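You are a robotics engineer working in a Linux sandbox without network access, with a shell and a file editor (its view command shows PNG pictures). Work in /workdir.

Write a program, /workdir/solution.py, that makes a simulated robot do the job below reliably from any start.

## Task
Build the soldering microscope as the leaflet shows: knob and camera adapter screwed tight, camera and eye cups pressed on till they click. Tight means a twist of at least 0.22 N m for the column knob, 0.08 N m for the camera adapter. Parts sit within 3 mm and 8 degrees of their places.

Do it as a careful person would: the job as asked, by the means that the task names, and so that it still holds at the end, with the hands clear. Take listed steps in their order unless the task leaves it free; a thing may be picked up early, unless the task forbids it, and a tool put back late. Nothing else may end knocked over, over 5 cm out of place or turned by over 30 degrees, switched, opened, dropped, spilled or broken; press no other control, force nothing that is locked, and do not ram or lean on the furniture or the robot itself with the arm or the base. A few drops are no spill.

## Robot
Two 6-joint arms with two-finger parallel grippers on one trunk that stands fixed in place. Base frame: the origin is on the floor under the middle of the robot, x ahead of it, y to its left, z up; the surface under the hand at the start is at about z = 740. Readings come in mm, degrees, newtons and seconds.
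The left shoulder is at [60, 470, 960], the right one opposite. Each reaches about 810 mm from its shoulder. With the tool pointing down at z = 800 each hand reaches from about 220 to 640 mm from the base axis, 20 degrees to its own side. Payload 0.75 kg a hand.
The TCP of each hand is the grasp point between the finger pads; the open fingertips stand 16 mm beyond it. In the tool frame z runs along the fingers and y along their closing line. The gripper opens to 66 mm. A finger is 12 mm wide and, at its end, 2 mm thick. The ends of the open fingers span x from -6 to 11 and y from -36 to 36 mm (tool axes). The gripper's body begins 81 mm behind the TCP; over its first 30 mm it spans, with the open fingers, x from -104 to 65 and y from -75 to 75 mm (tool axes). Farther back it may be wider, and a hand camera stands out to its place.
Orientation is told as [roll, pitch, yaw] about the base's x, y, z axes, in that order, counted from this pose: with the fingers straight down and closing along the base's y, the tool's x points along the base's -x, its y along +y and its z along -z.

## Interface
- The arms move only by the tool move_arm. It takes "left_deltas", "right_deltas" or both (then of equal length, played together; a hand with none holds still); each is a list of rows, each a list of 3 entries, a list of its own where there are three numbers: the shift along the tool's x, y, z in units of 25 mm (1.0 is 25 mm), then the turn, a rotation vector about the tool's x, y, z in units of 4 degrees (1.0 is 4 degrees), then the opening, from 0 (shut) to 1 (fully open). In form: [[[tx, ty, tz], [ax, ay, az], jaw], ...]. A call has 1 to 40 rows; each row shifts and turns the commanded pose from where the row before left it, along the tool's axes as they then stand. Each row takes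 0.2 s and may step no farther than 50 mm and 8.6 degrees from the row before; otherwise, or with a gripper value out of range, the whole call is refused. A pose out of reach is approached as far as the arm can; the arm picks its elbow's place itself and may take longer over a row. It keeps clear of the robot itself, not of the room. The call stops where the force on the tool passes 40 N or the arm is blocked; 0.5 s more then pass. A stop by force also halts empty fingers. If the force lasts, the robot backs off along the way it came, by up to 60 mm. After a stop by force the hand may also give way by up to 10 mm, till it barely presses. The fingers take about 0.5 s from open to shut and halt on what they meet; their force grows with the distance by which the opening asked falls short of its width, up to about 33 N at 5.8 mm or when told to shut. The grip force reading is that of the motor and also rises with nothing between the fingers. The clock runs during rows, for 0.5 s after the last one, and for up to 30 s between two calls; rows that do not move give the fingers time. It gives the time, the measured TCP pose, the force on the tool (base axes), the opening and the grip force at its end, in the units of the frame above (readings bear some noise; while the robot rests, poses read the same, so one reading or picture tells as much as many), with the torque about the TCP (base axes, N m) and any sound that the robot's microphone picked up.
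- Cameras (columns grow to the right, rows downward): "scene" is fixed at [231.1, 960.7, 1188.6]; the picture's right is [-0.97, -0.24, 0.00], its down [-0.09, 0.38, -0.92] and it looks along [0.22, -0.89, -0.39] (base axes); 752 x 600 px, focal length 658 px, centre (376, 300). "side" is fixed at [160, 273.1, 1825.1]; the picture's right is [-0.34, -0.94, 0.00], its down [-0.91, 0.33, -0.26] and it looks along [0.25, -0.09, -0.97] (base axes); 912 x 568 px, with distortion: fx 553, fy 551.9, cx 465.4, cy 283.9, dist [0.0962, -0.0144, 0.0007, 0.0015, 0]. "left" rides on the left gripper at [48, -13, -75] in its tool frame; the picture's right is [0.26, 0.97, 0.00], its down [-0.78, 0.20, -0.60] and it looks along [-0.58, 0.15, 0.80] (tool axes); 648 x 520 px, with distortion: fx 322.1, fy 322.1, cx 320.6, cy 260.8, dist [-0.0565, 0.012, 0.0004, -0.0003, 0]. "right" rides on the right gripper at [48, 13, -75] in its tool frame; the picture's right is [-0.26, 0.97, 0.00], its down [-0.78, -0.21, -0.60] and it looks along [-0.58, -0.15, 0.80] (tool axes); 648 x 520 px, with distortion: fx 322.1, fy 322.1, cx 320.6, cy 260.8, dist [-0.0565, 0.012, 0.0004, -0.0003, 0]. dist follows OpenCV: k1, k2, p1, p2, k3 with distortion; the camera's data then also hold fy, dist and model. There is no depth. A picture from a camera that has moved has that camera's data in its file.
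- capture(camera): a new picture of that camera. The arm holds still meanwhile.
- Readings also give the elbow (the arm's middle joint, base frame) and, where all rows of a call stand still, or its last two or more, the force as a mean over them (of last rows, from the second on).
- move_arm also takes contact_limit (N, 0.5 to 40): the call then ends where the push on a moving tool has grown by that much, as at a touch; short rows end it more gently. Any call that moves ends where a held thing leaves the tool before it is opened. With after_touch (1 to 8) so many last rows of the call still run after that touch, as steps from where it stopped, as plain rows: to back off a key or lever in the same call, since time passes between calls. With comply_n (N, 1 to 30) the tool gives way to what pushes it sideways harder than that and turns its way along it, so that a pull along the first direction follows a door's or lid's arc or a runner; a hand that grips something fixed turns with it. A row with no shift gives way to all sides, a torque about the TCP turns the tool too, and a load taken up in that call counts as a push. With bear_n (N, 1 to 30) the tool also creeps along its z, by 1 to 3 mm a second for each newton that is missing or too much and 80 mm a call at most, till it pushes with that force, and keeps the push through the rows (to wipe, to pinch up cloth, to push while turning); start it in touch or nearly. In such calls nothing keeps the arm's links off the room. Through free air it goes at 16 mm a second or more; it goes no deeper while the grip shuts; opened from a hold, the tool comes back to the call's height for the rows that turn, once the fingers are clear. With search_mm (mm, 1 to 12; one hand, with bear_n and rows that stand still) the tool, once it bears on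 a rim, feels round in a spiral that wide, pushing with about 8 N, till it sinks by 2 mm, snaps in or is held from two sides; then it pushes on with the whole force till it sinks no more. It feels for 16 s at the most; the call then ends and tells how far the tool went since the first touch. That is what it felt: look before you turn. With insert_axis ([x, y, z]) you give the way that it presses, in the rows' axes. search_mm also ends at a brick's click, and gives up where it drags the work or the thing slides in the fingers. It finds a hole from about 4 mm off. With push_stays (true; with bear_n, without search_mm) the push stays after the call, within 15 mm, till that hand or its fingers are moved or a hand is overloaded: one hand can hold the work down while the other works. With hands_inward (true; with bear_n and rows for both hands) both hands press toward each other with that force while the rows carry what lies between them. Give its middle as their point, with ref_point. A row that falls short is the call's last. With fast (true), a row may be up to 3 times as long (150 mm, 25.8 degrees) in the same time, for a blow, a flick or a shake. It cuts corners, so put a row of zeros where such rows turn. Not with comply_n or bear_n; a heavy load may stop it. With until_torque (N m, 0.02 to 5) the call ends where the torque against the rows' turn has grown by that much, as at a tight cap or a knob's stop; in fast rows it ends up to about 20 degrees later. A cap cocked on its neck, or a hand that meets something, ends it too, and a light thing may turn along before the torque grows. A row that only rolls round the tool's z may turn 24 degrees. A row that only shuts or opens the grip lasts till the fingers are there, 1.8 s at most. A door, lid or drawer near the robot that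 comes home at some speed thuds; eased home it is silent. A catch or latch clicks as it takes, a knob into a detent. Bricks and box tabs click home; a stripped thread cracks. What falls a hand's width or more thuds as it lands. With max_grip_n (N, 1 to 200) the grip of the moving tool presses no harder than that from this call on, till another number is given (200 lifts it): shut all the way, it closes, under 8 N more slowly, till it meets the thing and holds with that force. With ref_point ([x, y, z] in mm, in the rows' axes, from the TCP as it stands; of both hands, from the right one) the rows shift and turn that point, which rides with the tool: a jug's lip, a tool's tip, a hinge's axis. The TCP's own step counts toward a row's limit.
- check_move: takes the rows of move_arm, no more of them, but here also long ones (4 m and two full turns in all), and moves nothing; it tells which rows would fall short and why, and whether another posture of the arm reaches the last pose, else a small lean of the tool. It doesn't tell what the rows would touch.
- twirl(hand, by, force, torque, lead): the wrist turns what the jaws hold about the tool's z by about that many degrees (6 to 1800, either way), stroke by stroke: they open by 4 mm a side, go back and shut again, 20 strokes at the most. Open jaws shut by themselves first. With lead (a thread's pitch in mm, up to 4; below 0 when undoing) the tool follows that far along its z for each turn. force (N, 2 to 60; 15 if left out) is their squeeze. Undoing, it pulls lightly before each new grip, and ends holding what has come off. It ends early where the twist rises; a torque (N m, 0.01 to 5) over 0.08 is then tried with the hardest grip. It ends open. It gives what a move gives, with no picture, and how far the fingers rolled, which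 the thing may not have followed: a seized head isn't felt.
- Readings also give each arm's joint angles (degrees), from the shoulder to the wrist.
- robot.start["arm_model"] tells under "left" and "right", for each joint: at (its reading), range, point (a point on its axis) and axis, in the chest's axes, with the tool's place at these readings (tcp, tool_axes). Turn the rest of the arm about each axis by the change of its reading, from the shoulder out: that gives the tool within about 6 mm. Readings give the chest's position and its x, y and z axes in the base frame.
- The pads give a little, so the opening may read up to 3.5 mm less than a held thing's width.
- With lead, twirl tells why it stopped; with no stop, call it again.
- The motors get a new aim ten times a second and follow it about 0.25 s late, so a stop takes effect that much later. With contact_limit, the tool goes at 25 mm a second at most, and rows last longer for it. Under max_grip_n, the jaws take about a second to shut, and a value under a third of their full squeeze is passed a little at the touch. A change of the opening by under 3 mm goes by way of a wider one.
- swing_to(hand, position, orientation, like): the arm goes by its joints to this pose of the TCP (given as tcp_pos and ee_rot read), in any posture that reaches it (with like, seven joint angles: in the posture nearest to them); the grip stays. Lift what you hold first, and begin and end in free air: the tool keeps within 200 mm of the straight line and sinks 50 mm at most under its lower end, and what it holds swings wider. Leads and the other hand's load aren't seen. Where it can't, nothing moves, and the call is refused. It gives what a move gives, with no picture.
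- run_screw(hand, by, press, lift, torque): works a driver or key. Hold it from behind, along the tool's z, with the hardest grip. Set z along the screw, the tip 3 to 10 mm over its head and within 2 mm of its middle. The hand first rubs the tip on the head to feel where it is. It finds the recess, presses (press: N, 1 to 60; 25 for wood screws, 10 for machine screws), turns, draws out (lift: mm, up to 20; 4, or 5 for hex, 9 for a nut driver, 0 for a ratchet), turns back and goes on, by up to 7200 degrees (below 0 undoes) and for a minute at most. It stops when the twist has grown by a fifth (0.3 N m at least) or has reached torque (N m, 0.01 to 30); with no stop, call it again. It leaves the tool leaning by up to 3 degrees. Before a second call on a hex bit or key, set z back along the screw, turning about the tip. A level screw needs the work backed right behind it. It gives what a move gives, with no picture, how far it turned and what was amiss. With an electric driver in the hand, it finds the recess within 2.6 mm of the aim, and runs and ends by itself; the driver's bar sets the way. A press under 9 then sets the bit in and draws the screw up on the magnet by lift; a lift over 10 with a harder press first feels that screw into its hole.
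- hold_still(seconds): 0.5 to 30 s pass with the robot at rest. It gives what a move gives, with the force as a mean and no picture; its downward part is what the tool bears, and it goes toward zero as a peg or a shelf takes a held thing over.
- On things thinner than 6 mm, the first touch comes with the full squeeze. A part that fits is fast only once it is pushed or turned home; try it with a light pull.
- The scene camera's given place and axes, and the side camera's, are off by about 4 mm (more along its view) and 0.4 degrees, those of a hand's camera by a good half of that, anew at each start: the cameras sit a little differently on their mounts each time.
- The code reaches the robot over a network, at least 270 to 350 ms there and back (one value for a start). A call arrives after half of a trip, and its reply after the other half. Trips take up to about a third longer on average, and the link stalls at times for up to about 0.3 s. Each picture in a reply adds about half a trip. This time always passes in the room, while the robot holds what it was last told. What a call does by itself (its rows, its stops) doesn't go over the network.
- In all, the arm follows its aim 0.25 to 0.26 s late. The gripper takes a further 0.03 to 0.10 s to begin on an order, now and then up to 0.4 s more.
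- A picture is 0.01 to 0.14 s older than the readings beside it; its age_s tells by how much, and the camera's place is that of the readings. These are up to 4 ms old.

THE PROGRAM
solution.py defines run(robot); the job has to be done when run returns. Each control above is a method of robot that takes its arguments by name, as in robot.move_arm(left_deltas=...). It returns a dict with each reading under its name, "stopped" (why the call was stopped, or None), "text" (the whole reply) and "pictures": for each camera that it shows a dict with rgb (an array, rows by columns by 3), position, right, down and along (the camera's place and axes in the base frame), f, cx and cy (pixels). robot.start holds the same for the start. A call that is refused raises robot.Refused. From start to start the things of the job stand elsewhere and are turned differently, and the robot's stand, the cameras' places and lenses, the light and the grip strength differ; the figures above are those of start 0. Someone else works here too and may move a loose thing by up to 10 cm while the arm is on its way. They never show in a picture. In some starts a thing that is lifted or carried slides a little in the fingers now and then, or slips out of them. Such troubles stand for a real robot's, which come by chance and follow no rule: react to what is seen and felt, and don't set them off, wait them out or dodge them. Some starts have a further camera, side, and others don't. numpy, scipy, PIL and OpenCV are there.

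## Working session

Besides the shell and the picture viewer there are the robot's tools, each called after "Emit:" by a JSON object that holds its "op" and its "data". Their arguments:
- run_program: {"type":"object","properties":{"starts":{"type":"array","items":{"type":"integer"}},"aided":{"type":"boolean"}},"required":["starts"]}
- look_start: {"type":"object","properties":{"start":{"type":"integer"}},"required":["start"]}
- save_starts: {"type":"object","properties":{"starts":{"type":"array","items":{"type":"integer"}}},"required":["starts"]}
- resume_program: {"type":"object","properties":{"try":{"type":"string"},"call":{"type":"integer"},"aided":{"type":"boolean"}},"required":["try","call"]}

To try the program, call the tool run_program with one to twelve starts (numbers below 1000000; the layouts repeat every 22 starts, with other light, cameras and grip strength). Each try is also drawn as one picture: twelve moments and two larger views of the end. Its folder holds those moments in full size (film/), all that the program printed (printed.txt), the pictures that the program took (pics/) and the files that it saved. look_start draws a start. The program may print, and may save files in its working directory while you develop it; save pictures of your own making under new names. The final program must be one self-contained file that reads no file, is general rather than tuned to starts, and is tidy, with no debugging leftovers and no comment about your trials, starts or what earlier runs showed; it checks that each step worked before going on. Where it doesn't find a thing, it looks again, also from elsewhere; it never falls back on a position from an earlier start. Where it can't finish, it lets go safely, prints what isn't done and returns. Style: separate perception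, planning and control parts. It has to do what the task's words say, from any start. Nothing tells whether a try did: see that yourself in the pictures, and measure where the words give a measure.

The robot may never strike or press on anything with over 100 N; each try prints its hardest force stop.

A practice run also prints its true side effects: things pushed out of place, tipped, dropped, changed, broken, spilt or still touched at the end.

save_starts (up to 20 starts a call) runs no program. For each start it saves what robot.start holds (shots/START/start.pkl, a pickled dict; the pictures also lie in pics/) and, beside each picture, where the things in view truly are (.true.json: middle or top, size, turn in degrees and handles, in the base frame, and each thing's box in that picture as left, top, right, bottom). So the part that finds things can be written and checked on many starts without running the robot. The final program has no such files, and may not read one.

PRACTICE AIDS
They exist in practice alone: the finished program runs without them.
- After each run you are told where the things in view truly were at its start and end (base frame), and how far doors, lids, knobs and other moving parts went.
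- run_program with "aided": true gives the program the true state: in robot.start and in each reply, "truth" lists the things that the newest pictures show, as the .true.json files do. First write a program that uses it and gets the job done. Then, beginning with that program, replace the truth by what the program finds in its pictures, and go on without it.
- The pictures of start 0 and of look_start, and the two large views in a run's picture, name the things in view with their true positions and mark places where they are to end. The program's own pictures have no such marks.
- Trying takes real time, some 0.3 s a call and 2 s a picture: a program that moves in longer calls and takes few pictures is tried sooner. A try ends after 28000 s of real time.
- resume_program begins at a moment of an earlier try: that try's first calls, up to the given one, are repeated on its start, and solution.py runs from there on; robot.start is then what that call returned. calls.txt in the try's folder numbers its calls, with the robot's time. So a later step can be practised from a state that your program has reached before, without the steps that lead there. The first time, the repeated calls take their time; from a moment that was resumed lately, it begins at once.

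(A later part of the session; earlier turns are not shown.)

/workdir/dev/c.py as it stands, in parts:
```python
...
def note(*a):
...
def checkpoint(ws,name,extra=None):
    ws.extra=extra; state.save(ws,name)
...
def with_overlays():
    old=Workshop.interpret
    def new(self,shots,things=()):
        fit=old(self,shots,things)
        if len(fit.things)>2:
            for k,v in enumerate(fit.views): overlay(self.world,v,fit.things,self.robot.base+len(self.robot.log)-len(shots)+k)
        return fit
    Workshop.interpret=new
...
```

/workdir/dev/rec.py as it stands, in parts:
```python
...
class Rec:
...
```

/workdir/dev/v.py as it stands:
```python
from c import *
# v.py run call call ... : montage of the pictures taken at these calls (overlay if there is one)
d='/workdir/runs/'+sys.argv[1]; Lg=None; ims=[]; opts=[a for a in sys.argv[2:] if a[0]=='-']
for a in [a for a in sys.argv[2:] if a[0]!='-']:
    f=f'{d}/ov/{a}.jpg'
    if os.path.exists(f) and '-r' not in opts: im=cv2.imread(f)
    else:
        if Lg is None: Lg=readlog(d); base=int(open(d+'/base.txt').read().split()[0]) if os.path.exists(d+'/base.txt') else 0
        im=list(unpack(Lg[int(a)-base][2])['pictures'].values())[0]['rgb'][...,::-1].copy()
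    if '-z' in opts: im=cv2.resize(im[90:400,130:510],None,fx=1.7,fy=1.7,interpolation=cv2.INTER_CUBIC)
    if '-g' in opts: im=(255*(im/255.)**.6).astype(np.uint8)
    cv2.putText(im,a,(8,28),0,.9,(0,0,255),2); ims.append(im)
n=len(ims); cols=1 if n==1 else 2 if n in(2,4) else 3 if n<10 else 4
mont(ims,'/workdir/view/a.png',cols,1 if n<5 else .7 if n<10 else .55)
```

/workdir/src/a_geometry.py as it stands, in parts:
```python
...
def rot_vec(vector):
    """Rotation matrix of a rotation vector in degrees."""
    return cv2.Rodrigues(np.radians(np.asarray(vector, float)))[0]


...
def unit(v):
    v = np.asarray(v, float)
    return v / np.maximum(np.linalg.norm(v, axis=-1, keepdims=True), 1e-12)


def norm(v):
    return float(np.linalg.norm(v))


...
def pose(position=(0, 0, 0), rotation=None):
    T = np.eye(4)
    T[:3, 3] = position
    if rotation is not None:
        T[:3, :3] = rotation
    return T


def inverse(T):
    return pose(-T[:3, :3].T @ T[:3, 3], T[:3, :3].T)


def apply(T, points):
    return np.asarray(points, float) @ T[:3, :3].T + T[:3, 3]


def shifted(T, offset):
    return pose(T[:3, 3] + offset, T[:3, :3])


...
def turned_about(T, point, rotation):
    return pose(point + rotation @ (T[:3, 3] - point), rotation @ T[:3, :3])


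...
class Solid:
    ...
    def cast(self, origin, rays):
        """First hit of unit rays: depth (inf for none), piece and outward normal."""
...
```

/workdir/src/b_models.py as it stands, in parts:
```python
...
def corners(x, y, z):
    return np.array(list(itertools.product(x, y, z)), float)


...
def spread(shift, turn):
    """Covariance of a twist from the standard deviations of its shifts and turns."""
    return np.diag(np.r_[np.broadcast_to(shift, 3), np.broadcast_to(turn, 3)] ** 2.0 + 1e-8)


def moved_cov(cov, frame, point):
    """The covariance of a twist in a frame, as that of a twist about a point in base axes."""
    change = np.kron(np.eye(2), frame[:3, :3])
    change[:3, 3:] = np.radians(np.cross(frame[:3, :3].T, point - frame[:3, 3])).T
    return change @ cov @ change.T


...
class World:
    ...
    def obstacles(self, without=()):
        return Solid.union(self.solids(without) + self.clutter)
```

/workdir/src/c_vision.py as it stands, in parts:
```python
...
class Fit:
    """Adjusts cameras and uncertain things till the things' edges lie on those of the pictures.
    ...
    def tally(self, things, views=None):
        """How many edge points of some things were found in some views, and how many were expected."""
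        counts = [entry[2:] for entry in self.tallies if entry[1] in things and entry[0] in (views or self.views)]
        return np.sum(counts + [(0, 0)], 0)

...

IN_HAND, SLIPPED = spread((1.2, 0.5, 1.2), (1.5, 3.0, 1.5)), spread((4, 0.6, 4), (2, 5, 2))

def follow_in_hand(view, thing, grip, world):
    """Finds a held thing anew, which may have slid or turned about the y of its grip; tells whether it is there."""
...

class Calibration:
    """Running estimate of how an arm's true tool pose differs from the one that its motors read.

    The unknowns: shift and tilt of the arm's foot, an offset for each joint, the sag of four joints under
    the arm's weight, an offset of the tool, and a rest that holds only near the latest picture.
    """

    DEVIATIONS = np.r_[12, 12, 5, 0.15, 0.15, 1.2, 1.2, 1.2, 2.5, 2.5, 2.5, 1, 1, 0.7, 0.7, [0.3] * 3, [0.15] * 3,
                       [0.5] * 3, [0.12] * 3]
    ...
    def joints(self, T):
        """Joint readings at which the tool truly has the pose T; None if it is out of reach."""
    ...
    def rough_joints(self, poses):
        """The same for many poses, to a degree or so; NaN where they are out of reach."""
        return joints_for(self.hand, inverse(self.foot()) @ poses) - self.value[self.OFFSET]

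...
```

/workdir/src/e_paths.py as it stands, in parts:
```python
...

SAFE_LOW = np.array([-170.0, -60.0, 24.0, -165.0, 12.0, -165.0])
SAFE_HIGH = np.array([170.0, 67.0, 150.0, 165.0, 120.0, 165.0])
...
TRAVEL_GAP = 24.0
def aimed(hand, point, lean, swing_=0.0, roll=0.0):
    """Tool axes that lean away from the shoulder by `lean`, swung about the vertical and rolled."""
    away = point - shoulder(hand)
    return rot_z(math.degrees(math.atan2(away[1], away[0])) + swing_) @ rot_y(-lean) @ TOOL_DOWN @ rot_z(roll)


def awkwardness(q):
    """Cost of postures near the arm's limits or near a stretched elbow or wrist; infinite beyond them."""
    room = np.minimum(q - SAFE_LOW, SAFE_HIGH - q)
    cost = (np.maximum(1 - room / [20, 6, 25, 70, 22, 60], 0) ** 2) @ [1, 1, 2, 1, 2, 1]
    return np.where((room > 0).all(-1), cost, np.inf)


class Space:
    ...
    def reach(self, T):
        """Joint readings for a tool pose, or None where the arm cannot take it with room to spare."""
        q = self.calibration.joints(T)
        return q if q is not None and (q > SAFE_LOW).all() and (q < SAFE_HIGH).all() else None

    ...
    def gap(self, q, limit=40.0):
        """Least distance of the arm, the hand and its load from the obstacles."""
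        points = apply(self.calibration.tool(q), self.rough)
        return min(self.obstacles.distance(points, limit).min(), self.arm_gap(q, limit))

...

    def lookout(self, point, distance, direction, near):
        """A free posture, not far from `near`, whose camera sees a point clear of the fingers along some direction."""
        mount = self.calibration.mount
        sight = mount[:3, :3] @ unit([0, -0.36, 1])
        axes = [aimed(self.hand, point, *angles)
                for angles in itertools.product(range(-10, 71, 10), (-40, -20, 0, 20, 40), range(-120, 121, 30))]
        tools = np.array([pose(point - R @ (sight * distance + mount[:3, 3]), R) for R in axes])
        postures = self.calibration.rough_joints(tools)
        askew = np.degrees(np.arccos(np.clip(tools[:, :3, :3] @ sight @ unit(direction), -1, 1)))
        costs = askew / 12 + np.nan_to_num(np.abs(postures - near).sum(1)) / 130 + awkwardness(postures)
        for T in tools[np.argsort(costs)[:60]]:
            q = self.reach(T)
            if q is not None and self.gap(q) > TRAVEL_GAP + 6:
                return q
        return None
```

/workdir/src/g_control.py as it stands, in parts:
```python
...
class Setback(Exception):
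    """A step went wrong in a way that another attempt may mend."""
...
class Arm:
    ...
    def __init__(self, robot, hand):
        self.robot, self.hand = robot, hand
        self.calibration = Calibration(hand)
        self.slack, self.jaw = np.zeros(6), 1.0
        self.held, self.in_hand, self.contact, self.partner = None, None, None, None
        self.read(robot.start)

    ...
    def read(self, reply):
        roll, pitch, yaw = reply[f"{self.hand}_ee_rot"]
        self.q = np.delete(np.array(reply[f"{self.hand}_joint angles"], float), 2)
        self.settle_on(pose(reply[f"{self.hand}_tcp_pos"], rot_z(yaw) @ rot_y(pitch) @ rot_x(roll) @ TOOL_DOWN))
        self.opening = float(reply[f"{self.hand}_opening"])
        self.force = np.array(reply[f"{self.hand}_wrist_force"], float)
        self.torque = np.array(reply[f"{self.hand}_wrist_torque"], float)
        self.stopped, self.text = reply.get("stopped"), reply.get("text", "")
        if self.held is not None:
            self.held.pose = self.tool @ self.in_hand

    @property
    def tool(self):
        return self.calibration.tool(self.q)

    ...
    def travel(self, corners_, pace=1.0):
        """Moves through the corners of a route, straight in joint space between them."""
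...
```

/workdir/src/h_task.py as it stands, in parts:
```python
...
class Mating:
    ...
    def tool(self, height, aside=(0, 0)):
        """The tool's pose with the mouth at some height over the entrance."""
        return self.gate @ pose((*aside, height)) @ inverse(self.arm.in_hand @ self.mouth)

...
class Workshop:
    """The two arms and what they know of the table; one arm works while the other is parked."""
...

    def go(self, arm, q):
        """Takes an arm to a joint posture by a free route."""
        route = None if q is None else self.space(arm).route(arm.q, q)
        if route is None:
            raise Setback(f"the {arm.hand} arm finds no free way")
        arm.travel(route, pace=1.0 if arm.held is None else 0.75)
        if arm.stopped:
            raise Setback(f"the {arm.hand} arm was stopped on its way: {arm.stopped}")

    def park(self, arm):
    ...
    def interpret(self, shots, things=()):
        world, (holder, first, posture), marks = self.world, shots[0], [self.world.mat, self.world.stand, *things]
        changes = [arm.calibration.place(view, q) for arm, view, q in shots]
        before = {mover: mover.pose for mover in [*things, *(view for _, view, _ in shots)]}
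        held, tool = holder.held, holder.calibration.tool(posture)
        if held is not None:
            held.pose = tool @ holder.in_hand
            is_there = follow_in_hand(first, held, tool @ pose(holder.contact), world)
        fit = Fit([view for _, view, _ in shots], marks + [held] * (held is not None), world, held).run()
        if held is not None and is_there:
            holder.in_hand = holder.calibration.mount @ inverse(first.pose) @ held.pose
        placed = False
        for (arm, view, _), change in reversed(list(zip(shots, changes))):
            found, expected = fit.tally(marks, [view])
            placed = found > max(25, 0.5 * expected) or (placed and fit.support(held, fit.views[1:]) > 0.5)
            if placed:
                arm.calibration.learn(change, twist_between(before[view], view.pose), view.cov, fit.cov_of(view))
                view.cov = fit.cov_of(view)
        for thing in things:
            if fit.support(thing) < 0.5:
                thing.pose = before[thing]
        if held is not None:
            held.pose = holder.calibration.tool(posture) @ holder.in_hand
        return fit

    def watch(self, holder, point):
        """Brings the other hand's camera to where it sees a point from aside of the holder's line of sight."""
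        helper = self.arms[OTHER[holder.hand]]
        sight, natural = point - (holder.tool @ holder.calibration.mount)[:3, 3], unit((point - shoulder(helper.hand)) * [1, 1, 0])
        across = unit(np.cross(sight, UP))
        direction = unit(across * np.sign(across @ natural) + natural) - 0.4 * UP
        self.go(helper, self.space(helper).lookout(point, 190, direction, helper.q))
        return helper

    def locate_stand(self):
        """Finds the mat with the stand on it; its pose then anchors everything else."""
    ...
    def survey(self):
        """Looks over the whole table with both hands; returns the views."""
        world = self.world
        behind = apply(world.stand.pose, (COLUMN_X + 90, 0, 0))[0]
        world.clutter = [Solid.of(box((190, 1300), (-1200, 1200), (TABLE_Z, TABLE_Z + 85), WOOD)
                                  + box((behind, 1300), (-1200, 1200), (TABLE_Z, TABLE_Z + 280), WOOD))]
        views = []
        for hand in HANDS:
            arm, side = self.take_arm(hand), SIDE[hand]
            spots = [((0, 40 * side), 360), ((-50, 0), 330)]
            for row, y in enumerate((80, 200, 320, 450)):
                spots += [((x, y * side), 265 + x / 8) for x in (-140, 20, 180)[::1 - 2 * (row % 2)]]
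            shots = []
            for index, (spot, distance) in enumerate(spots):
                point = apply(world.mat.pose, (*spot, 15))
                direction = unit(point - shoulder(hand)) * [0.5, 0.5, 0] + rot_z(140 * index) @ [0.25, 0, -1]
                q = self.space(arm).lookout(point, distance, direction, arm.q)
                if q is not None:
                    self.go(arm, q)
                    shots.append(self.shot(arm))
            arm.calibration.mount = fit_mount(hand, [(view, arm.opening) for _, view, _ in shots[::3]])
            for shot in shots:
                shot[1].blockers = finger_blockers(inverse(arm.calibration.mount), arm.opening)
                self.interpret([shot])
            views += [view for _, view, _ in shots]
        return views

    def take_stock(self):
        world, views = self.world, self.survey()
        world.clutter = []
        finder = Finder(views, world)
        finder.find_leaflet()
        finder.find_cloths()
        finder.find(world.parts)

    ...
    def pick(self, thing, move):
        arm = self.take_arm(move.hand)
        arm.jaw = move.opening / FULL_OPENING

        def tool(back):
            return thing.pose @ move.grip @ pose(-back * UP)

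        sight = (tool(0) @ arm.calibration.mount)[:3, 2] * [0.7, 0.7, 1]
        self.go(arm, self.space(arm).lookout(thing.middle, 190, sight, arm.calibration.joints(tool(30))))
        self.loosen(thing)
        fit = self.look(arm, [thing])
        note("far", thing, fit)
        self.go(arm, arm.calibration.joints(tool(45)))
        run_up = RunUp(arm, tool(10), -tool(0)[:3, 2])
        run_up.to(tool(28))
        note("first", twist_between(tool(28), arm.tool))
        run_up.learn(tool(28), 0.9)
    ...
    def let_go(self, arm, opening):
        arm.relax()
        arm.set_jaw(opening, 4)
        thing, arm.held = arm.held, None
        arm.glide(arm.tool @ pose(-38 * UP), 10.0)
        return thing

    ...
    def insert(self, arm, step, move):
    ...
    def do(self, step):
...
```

```bash
cd /workdir/dev; python v.py 019_start34 98 103 104 112 113 128 -z
```

```text
(no output)
```

View /workdir/view/a.png

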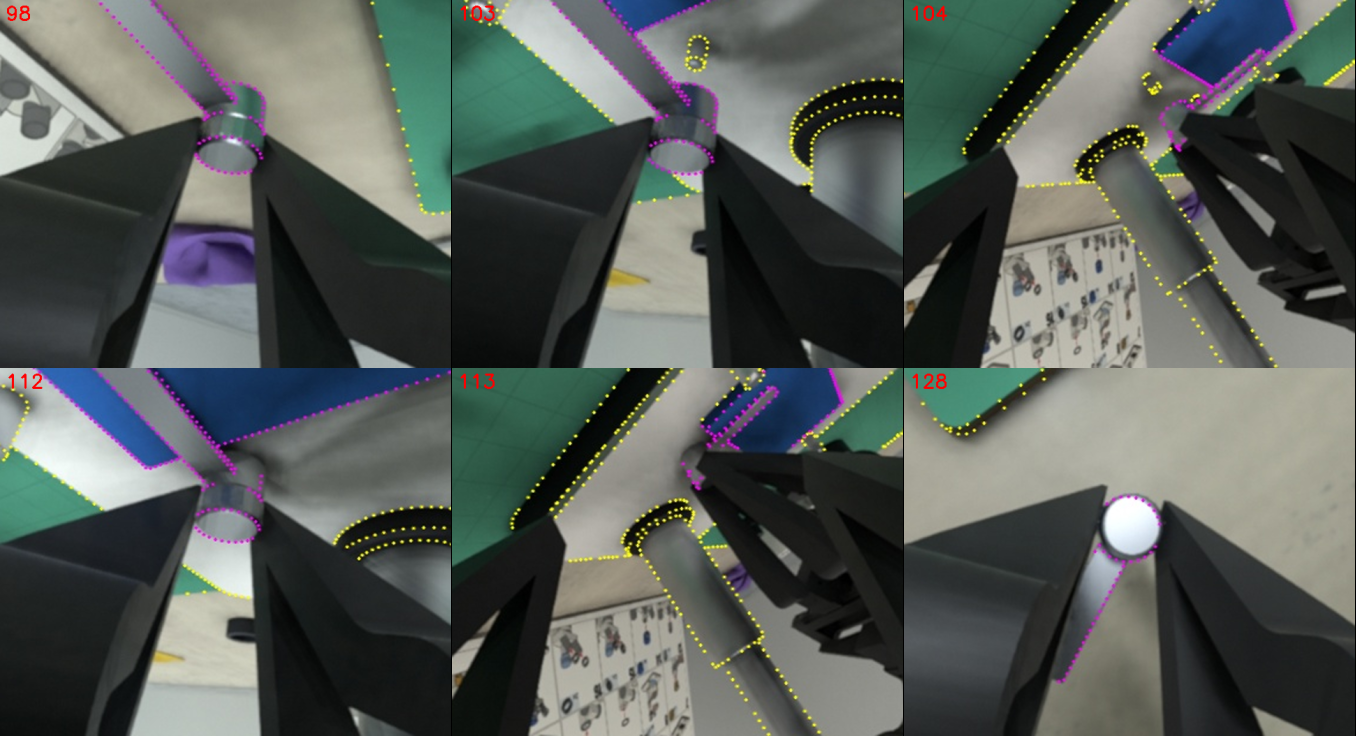

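```bash
cd /workdir; python - <<'E'
p='src/e_paths.py'; s=open(p).read()
a=s.index("    def lookout(self")
s=s[:a]+'''    def sees(self, eye, point):
        """Whether nothing but what is close to a point hides it."""
        sights = point + corners((-8, 8), (-8, 8), (0, 12)) - eye
        return (self.obstacles.cast(eye, unit(sights))[0] > norm(point - eye) - 45).mean() > 0.7

    def lookouts(self, point, distances, direction, near):
        """Free postures, not far from `near`, whose camera sees a point clear of the fingers along some direction."""
        mount = self.calibration.mount
        sight = mount[:3, :3] @ unit([0, -0.36, 1])
        axes = [aimed(self.hand, point, *angles)
                for angles in itertools.product(range(-10, 91, 10), (-40, -20, 0, 20, 40), range(-180, 180, 30))]
        tools = np.array([pose(point - R @ (sight * distance + mount[:3, 3]), R) for distance in distances for R in axes])
        postures = self.calibration.rough_joints(tools)
        askew = np.degrees(np.arccos(np.clip(tools[:, :3, :3] @ sight @ unit(direction), -1, 1)))
        costs = askew / 12 + np.nan_to_num(np.abs(postures - near).sum(1)) / 130 + awkwardness(postures)
        costs += np.repeat(np.subtract(distances, distances[0]) / 60, len(axes))
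        for T in tools[np.argsort(costs)[:min(400, np.isfinite(costs).sum())]]:
            q = self.reach(T) if self.sees(apply(T, mount[:3, 3]), point) else None
            if q is not None and self.gap(q) > TRAVEL_GAP + 4:
                yield q
'''
s=s.replace("SAFE_LOW = np.array([-170.0, -60.0, 24.0,","SAFE_LOW = np.array([-170.0, -60.0, 32.0,")
open(p,'w').write(s)

p='src/c_vision.py'; s=open(p).read()
a=s.index("IN_HAND, SLIPPED ="); b=s.index("class Calibration:")
s=s[:a]+'''class Hold:
    """A thing between the fingers: its pose in the tool frame as last seen, and as it came to rest there."""

    FIRM, SLIPPED = spread((0.9, 0.4, 0.9), (0.8, 1.5, 0.8)), spread((4, 0.6, 4), (2.5, 5, 2.5))

    def __init__(self, thing, place, contact):
        self.thing, self.place, self.rest, self.contact = thing, place, place, contact
        self.is_seen = True

    def follow(self, view, tool, world):
        """Finds the thing anew, which may have slid or turned about the closing line, and readies it for a fit."""
        thing, grip, kept, trials = self.thing, tool @ pose(self.contact), view.cov, []
        view.cov = None
        for pivot in (None, 0, 9, -9, 18, -18, 28, -28, 40, -40):
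            thing.pose = tool @ self.rest if pivot is None else turned_about(tool @ self.place, grip[:3, 3], rot_vec(pivot * grip[:3, 1]))
            thing.cov = moved_cov(self.FIRM if pivot is None else self.SLIPPED, grip, thing.middle)
            found, expected = Fit([view], [thing], world).run().tally([thing])
            trials.append((found / (expected + 4) - 0.09 * (pivot is not None), pivot is not None, thing.pose))
            if trials[-1][0] > (0.8 if pivot is None else 0.6) or (pivot == 0 and trials[0][0] > 0.66):
                break
        support, has_slipped, where = max(trials, key=lambda trial: trial[0])
        self.is_seen = support > 0.4
        if self.is_seen and has_slipped:
            self.rest = inverse(tool) @ where
        thing.pose = tool @ self.rest
        view.cov, thing.cov = kept, moved_cov(self.FIRM, grip, thing.middle)


'''+s[b:]
open(p,'w').write(s)

p='src/g_control.py'; s=open(p).read()
s=s.replace("self.held, self.in_hand, self.contact, self.partner = None, None, None, None","self.hold, self.partner = None, None")
s=s.replace('''        if self.held is not None:
            self.held.pose = self.tool @ self.in_hand
''','''        if self.hold is not None:
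            self.held.pose = self.tool @ self.hold.place

    @property
    def held(self):
        return self.hold and self.hold.thing
''')
open(p,'w').write(s)

p='src/h_task.py'; s=open(p).read()
s=s.replace("arm.in_hand","arm.hold.place").replace("holder.in_hand","holder.hold.place")
s=s.replace('''            held.pose = tool @ holder.hold.place
            is_there = follow_in_hand(first, held, tool @ pose(holder.contact), world)
''','''            holder.hold.follow(first, tool, world)
''').replace("if held is not None and is_there:","if held is not None and holder.hold.is_seen:")
s=s.replace("arm.held, arm.hold.place, arm.contact = thing, shifted(grip, [0, -apply(grip, move.grip[:3, 3])[1], 0]), move.contact","arm.hold = Hold(thing, shifted(grip, [0, -apply(grip, move.grip[:3, 3])[1], 0]), move.contact)")
s=s.replace("thing, arm.held = arm.held, None","thing, arm.hold = arm.held, None")
s=s.replace('''    def go(self, arm, q):
        """Takes an arm to a joint posture by a free route."""
        route = None if q is None else self.space(arm).route(arm.q, q)
        if route is None:
            raise Setback(f"the {arm.hand} arm finds no free way")
        arm.travel(route, pace=1.0 if arm.held is None else 0.75)
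        if arm.stopped:
            raise Setback(f"the {arm.hand} arm was stopped on its way: {arm.stopped}")
''','''    def try_to_go(self, arm, postures):
        """Takes an arm to the first of some joint postures to which it has a free route; tells whether it had."""
        space = self.space(arm)
        route = next(filter(None, (space.route(arm.q, q) for q in itertools.islice(postures, 4) if q is not None)), None)
        if route is not None:
            arm.travel(route, pace=1.0 if arm.held is None else 0.75)
            if arm.stopped:
                raise Setback(f"the {arm.hand} arm was stopped on its way: {arm.stopped}")
        return route is not None

    def go(self, arm, *postures):
        if not self.try_to_go(arm, postures):
            raise Setback(f"the {arm.hand} arm finds no free way")

    def face(self, arm, point, distances, direction, near=None):
        """Points a hand's camera at a point; tells whether that could be done."""
        return self.try_to_go(arm, self.space(arm).lookouts(point, distances, direction, arm.q if near is None else near))
''')
s=s.replace('''        self.go(helper, self.space(helper).lookout(point, 190, direction, helper.q))
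        return helper
''','''        return helper if self.face(helper, point, (190, 250, 320), direction) else None
''')
s=s.replace('''                q = self.space(arm).lookout(point, distance, direction, arm.q)
                if q is not None:
                    self.go(arm, q)
''','''                if self.face(arm, point + 75 * UP * 0, (distance,), direction):
''')
s=s.replace("self.go(arm, self.space(arm).lookout(thing.middle, 190, sight, arm.calibration.joints(tool(30))))","self.face(arm, thing.middle, (190, 250, 320), sight, arm.calibration.joints(tool(30)))")
s=s.replace('''                if self.face(arm, point + 75 * UP * 0, (distance,), direction):
''','''                if self.try_to_go(arm, self.space(arm).lookouts(point, (distance,), direction, arm.q, False)):
''')
open(p,'w').write(s)
p='src/e_paths.py'; s=open(p).read()
s=s.replace("direction, near):","direction, near, unhidden=True):").replace("if self.sees(apply","if not unhidden or self.sees(apply")
open(p,'w').write(s)
E
grep -n "in_hand" src/*.py; cat > solution.py <<'E'
import sys; sys.path.insert(0,'/workdir/dev')
from c import *
with_overlays()
def run(robot):
    w=Workshop(Rec(robot)); w.locate_stand(); w.take_stock(); checkpoint(w,'stock')
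    for i,step in enumerate(w.steps):
        try: w.do(step); checkpoint(w,f'{i}done')
        except Setback as e: note('SETBACK',e); break
E
cd dev; for s in 1 8 12 16; do timeout 280 python g1.py $s > /tmp/g1_$s.txt 2>&1 & done; wait; tail -n 3 /tmp/g1_1.txt; cat g1.py
```

```text
camera adapter  3.6s  [4.1 r 50>50]
eyepiece        8.1s  [6.9 r 40>50 @401,-112] [0.3 r 40>79]
time 66 MB 118
from c import *
import time,resource
def loadworld(s):
    poses,clutter,cal=pickle.load(open(f'/workdir/dev/world{s}.pkl','rb')); w=World(); w.clutter=clutter
    for t,p in zip([w.mat,w.stand,w.leaflet]+w.parts,poses): t.pose=p
    return w,cal
def lean(T): return angle_between(T[:3,2],-UP)
if __name__=='__main__':
  if '-g' in sys.argv:
    for k in dict.fromkeys(KIT):
        t0=time.time(); g=grips_of(k); print(k.name,len(patches(k)),len(g),round(time.time()-t0,1),end=' | ')
    print(len(FINGER_SKIN),len(BODY_SKIN))
  for s in map(int,[a for a in sys.argv[1:] if a.isdigit()]):
    w,cal=loadworld(s); print('==',s,w.stand.pose[:3,3].round()); T0=time.time()
    for st in leaflet_steps():
        t0=time.time(); th=[t for t in w.parts if t.kind is st.kind and not t.seated][0]; out=''
        for n in range(4):
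            c,m=Planner(w,cal,th).plan(st)
            if m is None: out+=' NONE'; break
            a,b=th.pose@m.grip,m.goal@m.grip
            out+=f' [{c:.1f} {m.hand[0]} {lean(a):.0f}>{lean(b):.0f}'+('' if m.is_final else f' @{b[0,3]:.0f},{b[1,3]:.0f}')+']'
            th.pose=m.goal
            if m.is_final: break
        th.pose=st.goal(w); th.seated=True; st.thing=th
        if '-v' in sys.argv or n or c>3.5: print(f'{st.kind.name:15s}{time.time()-t0:4.1f}s',out)
    print('time',round(time.time()-T0),'MB',resource.getrusage(0).ru_maxrss//1024)
```

Emit:
{"op": "run_program", "data": {"starts": [34,35,9,7]}}

```text
start 34: the program ran to its end; ended at 422 s after 153 calls; force stops 0; side effects: none; picture: runs/020_start34/film.png
truly, at the start (base frame, mm): blue stage plate middle [314.0, 388.0, 753.0], turned 153.0 degrees; stage clip middle [550.0, 459.0, 748.0], turned 115.0 degrees; stage clip middle [594.0, 201.0, 748.0], turned 2.0 degrees; yellow spot lamp middle [269.0, -87.0, 782.0], turned 56.0 degrees; yellow spot lamp middle [381.0, -167.0, 782.0], turned 157.0 degrees; ring light middle [460.0, 205.0, 761.0], turned -90.0 degrees; red guard lens middle [347.0, -377.0, 758.0], turned -58.0 degrees; brass spacer sleeve middle [423.0, -354.0, 760.0], turned 120.0 degrees; focus arm middle [463.0, 325.0, 771.0], turned -90.0 degrees; black column washer middle [272.0, -272.0, 758.0], turned -90.0 degrees; zoom body middle [308.0, -171.0, 788.0], turned 165.0 degrees; prism head middle [518.0, -331.0, 781.0], turned -89.0 degrees; eyepiece middle [417.0, -298.0, 773.0], turned 92.0 degrees; eyepiece middle [277.0, 44.0, 773.0], turned 59.0 degrees; column knob middle [314.0, -479.0, 752.0], turned -97.0 degrees; camera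 adapter middle [447.0, -448.0, 756.0], turned -178.0 degrees
truly, at the end (base frame, mm): blue stage plate middle [403.0, -10.0, 767.0], turned -90.0 degrees; stage clip middle [426.0, 28.0, 779.0], turned -91.0 degrees; stage clip middle [426.0, -44.0, 775.0], turned -90.0 degrees; yellow spot lamp middle [269.0, -87.0, 782.0], turned 56.0 degrees; yellow spot lamp middle [381.0, -167.0, 782.0], turned 157.0 degrees; ring light middle [460.0, 205.0, 761.0], turned -90.0 degrees; red guard lens middle [347.0, -377.0, 758.0], turned -58.0 degrees; brass spacer sleeve middle [423.0, -354.0, 760.0], turned 120.0 degrees; focus arm middle [463.0, 325.0, 771.0], turned -90.0 degrees; black column washer middle [272.0, -272.0, 758.0], turned -90.0 degrees; zoom body middle [308.0, -171.0, 788.0], turned 165.0 degrees; prism head middle [518.0, -331.0, 781.0], turned -89.0 degrees; eyepiece middle [417.0, -298.0, 773.0], turned 92.0 degrees; eyepiece middle [277.0, 44.0, 773.0], turned 59.0 degrees; column knob middle [314.0, -479.0, 752.0], turned -97.0 degrees; camera adapter middle [447.0, -448.0, 756.0], turned -178.0 degrees

start 35: the program ran to its end; ended at 464 s after 172 calls; force stops 0; side effects: none; picture: runs/020_start35/film.png
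truly, at the start (base frame, mm): blue stage plate middle [328.0, 231.0, 753.0], turned -63.0 degrees; stage clip middle [386.0, 118.0, 757.0], turned -75.0 degrees; stage clip middle [274.0, 4.0, 748.0], turned 161.0 degrees; yellow spot lamp middle [411.0, 32.0, 782.0], turned 166.0 degrees; yellow spot lamp middle [320.0, -199.0, 782.0], turned -65.0 degrees; ring light middle [510.0, 105.0, 761.0], turned -90.0 degrees; red guard lens middle [717.0, -356.0, 750.0], turned 169.0 degrees; brass spacer sleeve middle [280.0, -471.0, 757.0], turned 122.0 degrees; focus arm middle [457.0, 277.0, 771.0], turned -162.0 degrees; black column washer middle [322.0, -372.0, 758.0], turned -90.0 degrees; zoom body middle [401.0, -296.0, 788.0], turned -134.0 degrees; prism head middle [571.0, -502.0, 781.0], turned -2.0 degrees; eyepiece middle [643.0, -286.0, 764.0], turned 95.0 degrees; eyepiece middle [293.0, -568.0, 764.0], turned 4.0 degrees; column knob middle [576.0, -301.0, 761.0], turned -109.0 degrees; camera adapter middle [493.0, -366.0, 768.0], turned 2.0 degrees
truly, at the end (base frame, mm): blue stage plate middle [454.0, -110.0, 767.0], turned 90.0 degrees; stage clip middle [477.0, -76.0, 775.0], turned -90.0 degrees; stage clip middle [472.0, -160.0, 778.0], turned 173.0 degrees; yellow spot lamp middle [411.0, 32.0, 782.0], turned 166.0 degrees; yellow spot lamp middle [320.0, -199.0, 782.0], turned -65.0 degrees; ring light middle [510.0, 105.0, 761.0], turned -90.0 degrees; red guard lens middle [717.0, -356.0, 750.0], turned 169.0 degrees; brass spacer sleeve middle [280.0, -471.0, 757.0], turned 122.0 degrees; focus arm middle [457.0, 277.0, 771.0], turned -162.0 degrees; black column washer middle [322.0, -372.0, 758.0], turned -90.0 degrees; zoom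 body middle [401.0, -296.0, 788.0], turned -134.0 degrees; prism head middle [571.0, -502.0, 781.0], turned -2.0 degrees; eyepiece middle [643.0, -286.0, 764.0], turned 95.0 degrees; eyepiece middle [293.0, -568.0, 764.0], turned 4.0 degrees; column knob middle [576.0, -301.0, 761.0], turned -109.0 degrees; camera adapter middle [493.0, -366.0, 768.0], turned 2.0 degrees

start 9: the program ran to its end; ended at 617 s after 218 calls; force stops 0; side effects: ms lamp0 is still touched; picture: runs/020_start9/film.png
truly, at the start (base frame, mm): blue stage plate middle [326.0, 212.0, 753.0], turned 4.0 degrees; stage clip middle [264.0, 284.0, 748.0], turned -28.0 degrees; stage clip middle [350.0, 125.0, 757.0], turned 161.0 degrees; yellow spot lamp middle [398.0, 308.0, 782.0], turned 99.0 degrees; yellow spot lamp middle [494.0, 109.0, 782.0], turned -42.0 degrees; ring light middle [510.0, 205.0, 761.0], turned -90.0 degrees; red guard lens middle [559.0, -418.0, 756.0], turned -107.0 degrees; brass spacer sleeve middle [460.0, -354.0, 760.0], turned 106.0 degrees; focus arm middle [588.0, 420.0, 769.0], turned 176.0 degrees; black column washer middle [322.0, -272.0, 758.0], turned -90.0 degrees; zoom body middle [598.0, -149.0, 788.0], turned -90.0 degrees; prism head middle [558.0, -276.0, 781.0], turned -124.0 degrees; eyepiece middle [381.0, -318.0, 773.0], turned 83.0 degrees; eyepiece middle [277.0, 51.0, 764.0], turned -50.0 degrees; column knob middle [309.0, -204.0, 761.0], turned 42.0 degrees; camera adapter middle [402.0, -494.0, 759.0], turned -167.0 degrees
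truly, at the end (base frame, mm): blue stage plate middle [454.0, -11.0, 767.0], turned 90.0 degrees; stage clip middle [477.0, 23.0, 775.0], turned -89.0 degrees; stage clip middle [477.0, -45.0, 775.0], turned -90.0 degrees; yellow spot lamp middle [454.0, -80.0, 816.0], turned 90.0 degrees; yellow spot lamp middle [494.0, 109.0, 782.0], turned -42.0 degrees; ring light middle [510.0, 205.0, 761.0], turned -90.0 degrees; red guard lens middle [559.0, -419.0, 756.0], turned -107.0 degrees; brass spacer sleeve middle [460.0, -354.0, 760.0], turned 106.0 degrees; focus arm middle [589.0, 420.0, 768.0], turned 176.0 degrees; black column washer middle [322.0, -272.0, 758.0], turned -90.0 degrees; zoom body middle [598.0, -149.0, 788.0], turned -90.0 degrees; prism head middle [558.0, -276.0, 781.0], turned -124.0 degrees; eyepiece middle [381.0, -318.0, 773.0], turned 83.0 degrees; eyepiece middle [277.0, 51.0, 764.0], turned -50.0 degrees; column knob middle [309.0, -204.0, 761.0], turned 42.0 degrees; camera adapter middle [402.0, -494.0, 759.0], turned -167.0 degrees

start 7: the program ran to its end; ended at 567 s after 206 calls; force stops 0; side effects: none; picture: runs/020_start7/film.png
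truly, at the start (base frame, mm): blue stage plate middle [321.0, 376.0, 753.0], turned 12.0 degrees; stage clip middle [340.0, 297.0, 757.0], turned 29.0 degrees; stage clip middle [463.0, -96.0, 757.0], turned 60.0 degrees; yellow spot lamp middle [527.0, 169.0, 782.0], turned -10.0 degrees; yellow spot lamp middle [354.0, 158.0, 782.0], turned -21.0 degrees; ring light middle [510.0, 255.0, 761.0], turned -90.0 degrees; red guard lens middle [294.0, -20.0, 758.0], turned 125.0 degrees; brass spacer sleeve middle [596.0, -272.0, 760.0], turned -123.0 degrees; focus arm middle [459.0, 459.0, 769.0], turned 16.0 degrees; black column washer middle [322.0, -222.0, 758.0], turned -90.0 degrees; zoom body middle [565.0, -110.0, 788.0], turned -90.0 degrees; prism head middle [353.0, -424.0, 772.0], turned -127.0 degrees; eyepiece middle [278.0, 127.0, 764.0], turned 170.0 degrees; eyepiece middle [383.0, -246.0, 773.0], turned 139.0 degrees; column knob middle [472.0, -268.0, 761.0], turned -97.0 degrees; camera adapter middle [589.0, -206.0, 768.0], turned -142.0 degrees
truly, at the end (base frame, mm): blue stage plate middle [454.0, 39.0, 767.0], turned 90.0 degrees; stage clip middle [477.0, 6.0, 775.0], turned -90.0 degrees; stage clip middle [477.0, 74.0, 775.0], turned -90.0 degrees; yellow spot lamp middle [527.0, 169.0, 782.0], turned -10.0 degrees; yellow spot lamp middle [454.0, -27.0, 800.0], turned 90.0 degrees; ring light middle [510.0, 255.0, 761.0], turned -90.0 degrees; red guard lens middle [294.0, -20.0, 758.0], turned 126.0 degrees; brass spacer sleeve middle [596.0, -272.0, 760.0], turned -122.0 degrees; focus arm middle [459.0, 459.0, 769.0], turned 16.0 degrees; black column washer middle [322.0, -222.0, 758.0], turned -90.0 degrees; zoom body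 middle [565.0, -110.0, 788.0], turned -90.0 degrees; prism head middle [353.0, -424.0, 772.0], turned -127.0 degrees; eyepiece middle [278.0, 127.0, 764.0], turned 170.0 degrees; eyepiece middle [383.0, -246.0, 773.0], turned 139.0 degrees; column knob middle [472.0, -268.0, 761.0], turned -97.0 degrees; camera adapter middle [589.0, -206.0, 768.0], turned -141.0 degrees
```

```bash
cd /workdir; ls; ls src dev; wc -c src/*
```

```text
dev
pics
runs
shots
solution.py
src
start0
view
dev:
__pycache__
ba.pkl
ba.py
c.py
f1.py
f2.pkl
f2.py
g1.py
g2.py
geo.py
h1.py
ins.py
k1.py
k2.py
lib.py
load.py
m1.py
m2.py
m3.py
mont.py
pm.py
q1.py
rec.py
s1.py
s2.py
s3.py
s4.py
s5.py
s6.py
s7.py
s8.py
state.py
t1.py
t2.py
t3.py
t4.py
t5.py
t6.py
t7.py
v.py
world1.pkl
world11.pkl
world12.pkl
world16.pkl
world20.pkl
world21.pkl
world3.pkl
world8.pkl
x1.py
x2.py
x3.py
x4.py
x5.py

src:
a_geometry.py
b_models.py
c_vision.py
d_detect.py
e_paths.py
f_grasps.py
g_control.py
h_task.py
head.py
 13539 src/a_geometry.py
 12169 src/b_models.py
 24647 src/c_vision.py
 22423 src/d_detect.py
  5517 src/e_paths.py
 16434 src/f_grasps.py
 10076 src/g_control.py
 14116 src/h_task.py
   225 src/head.py
119146 total
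```

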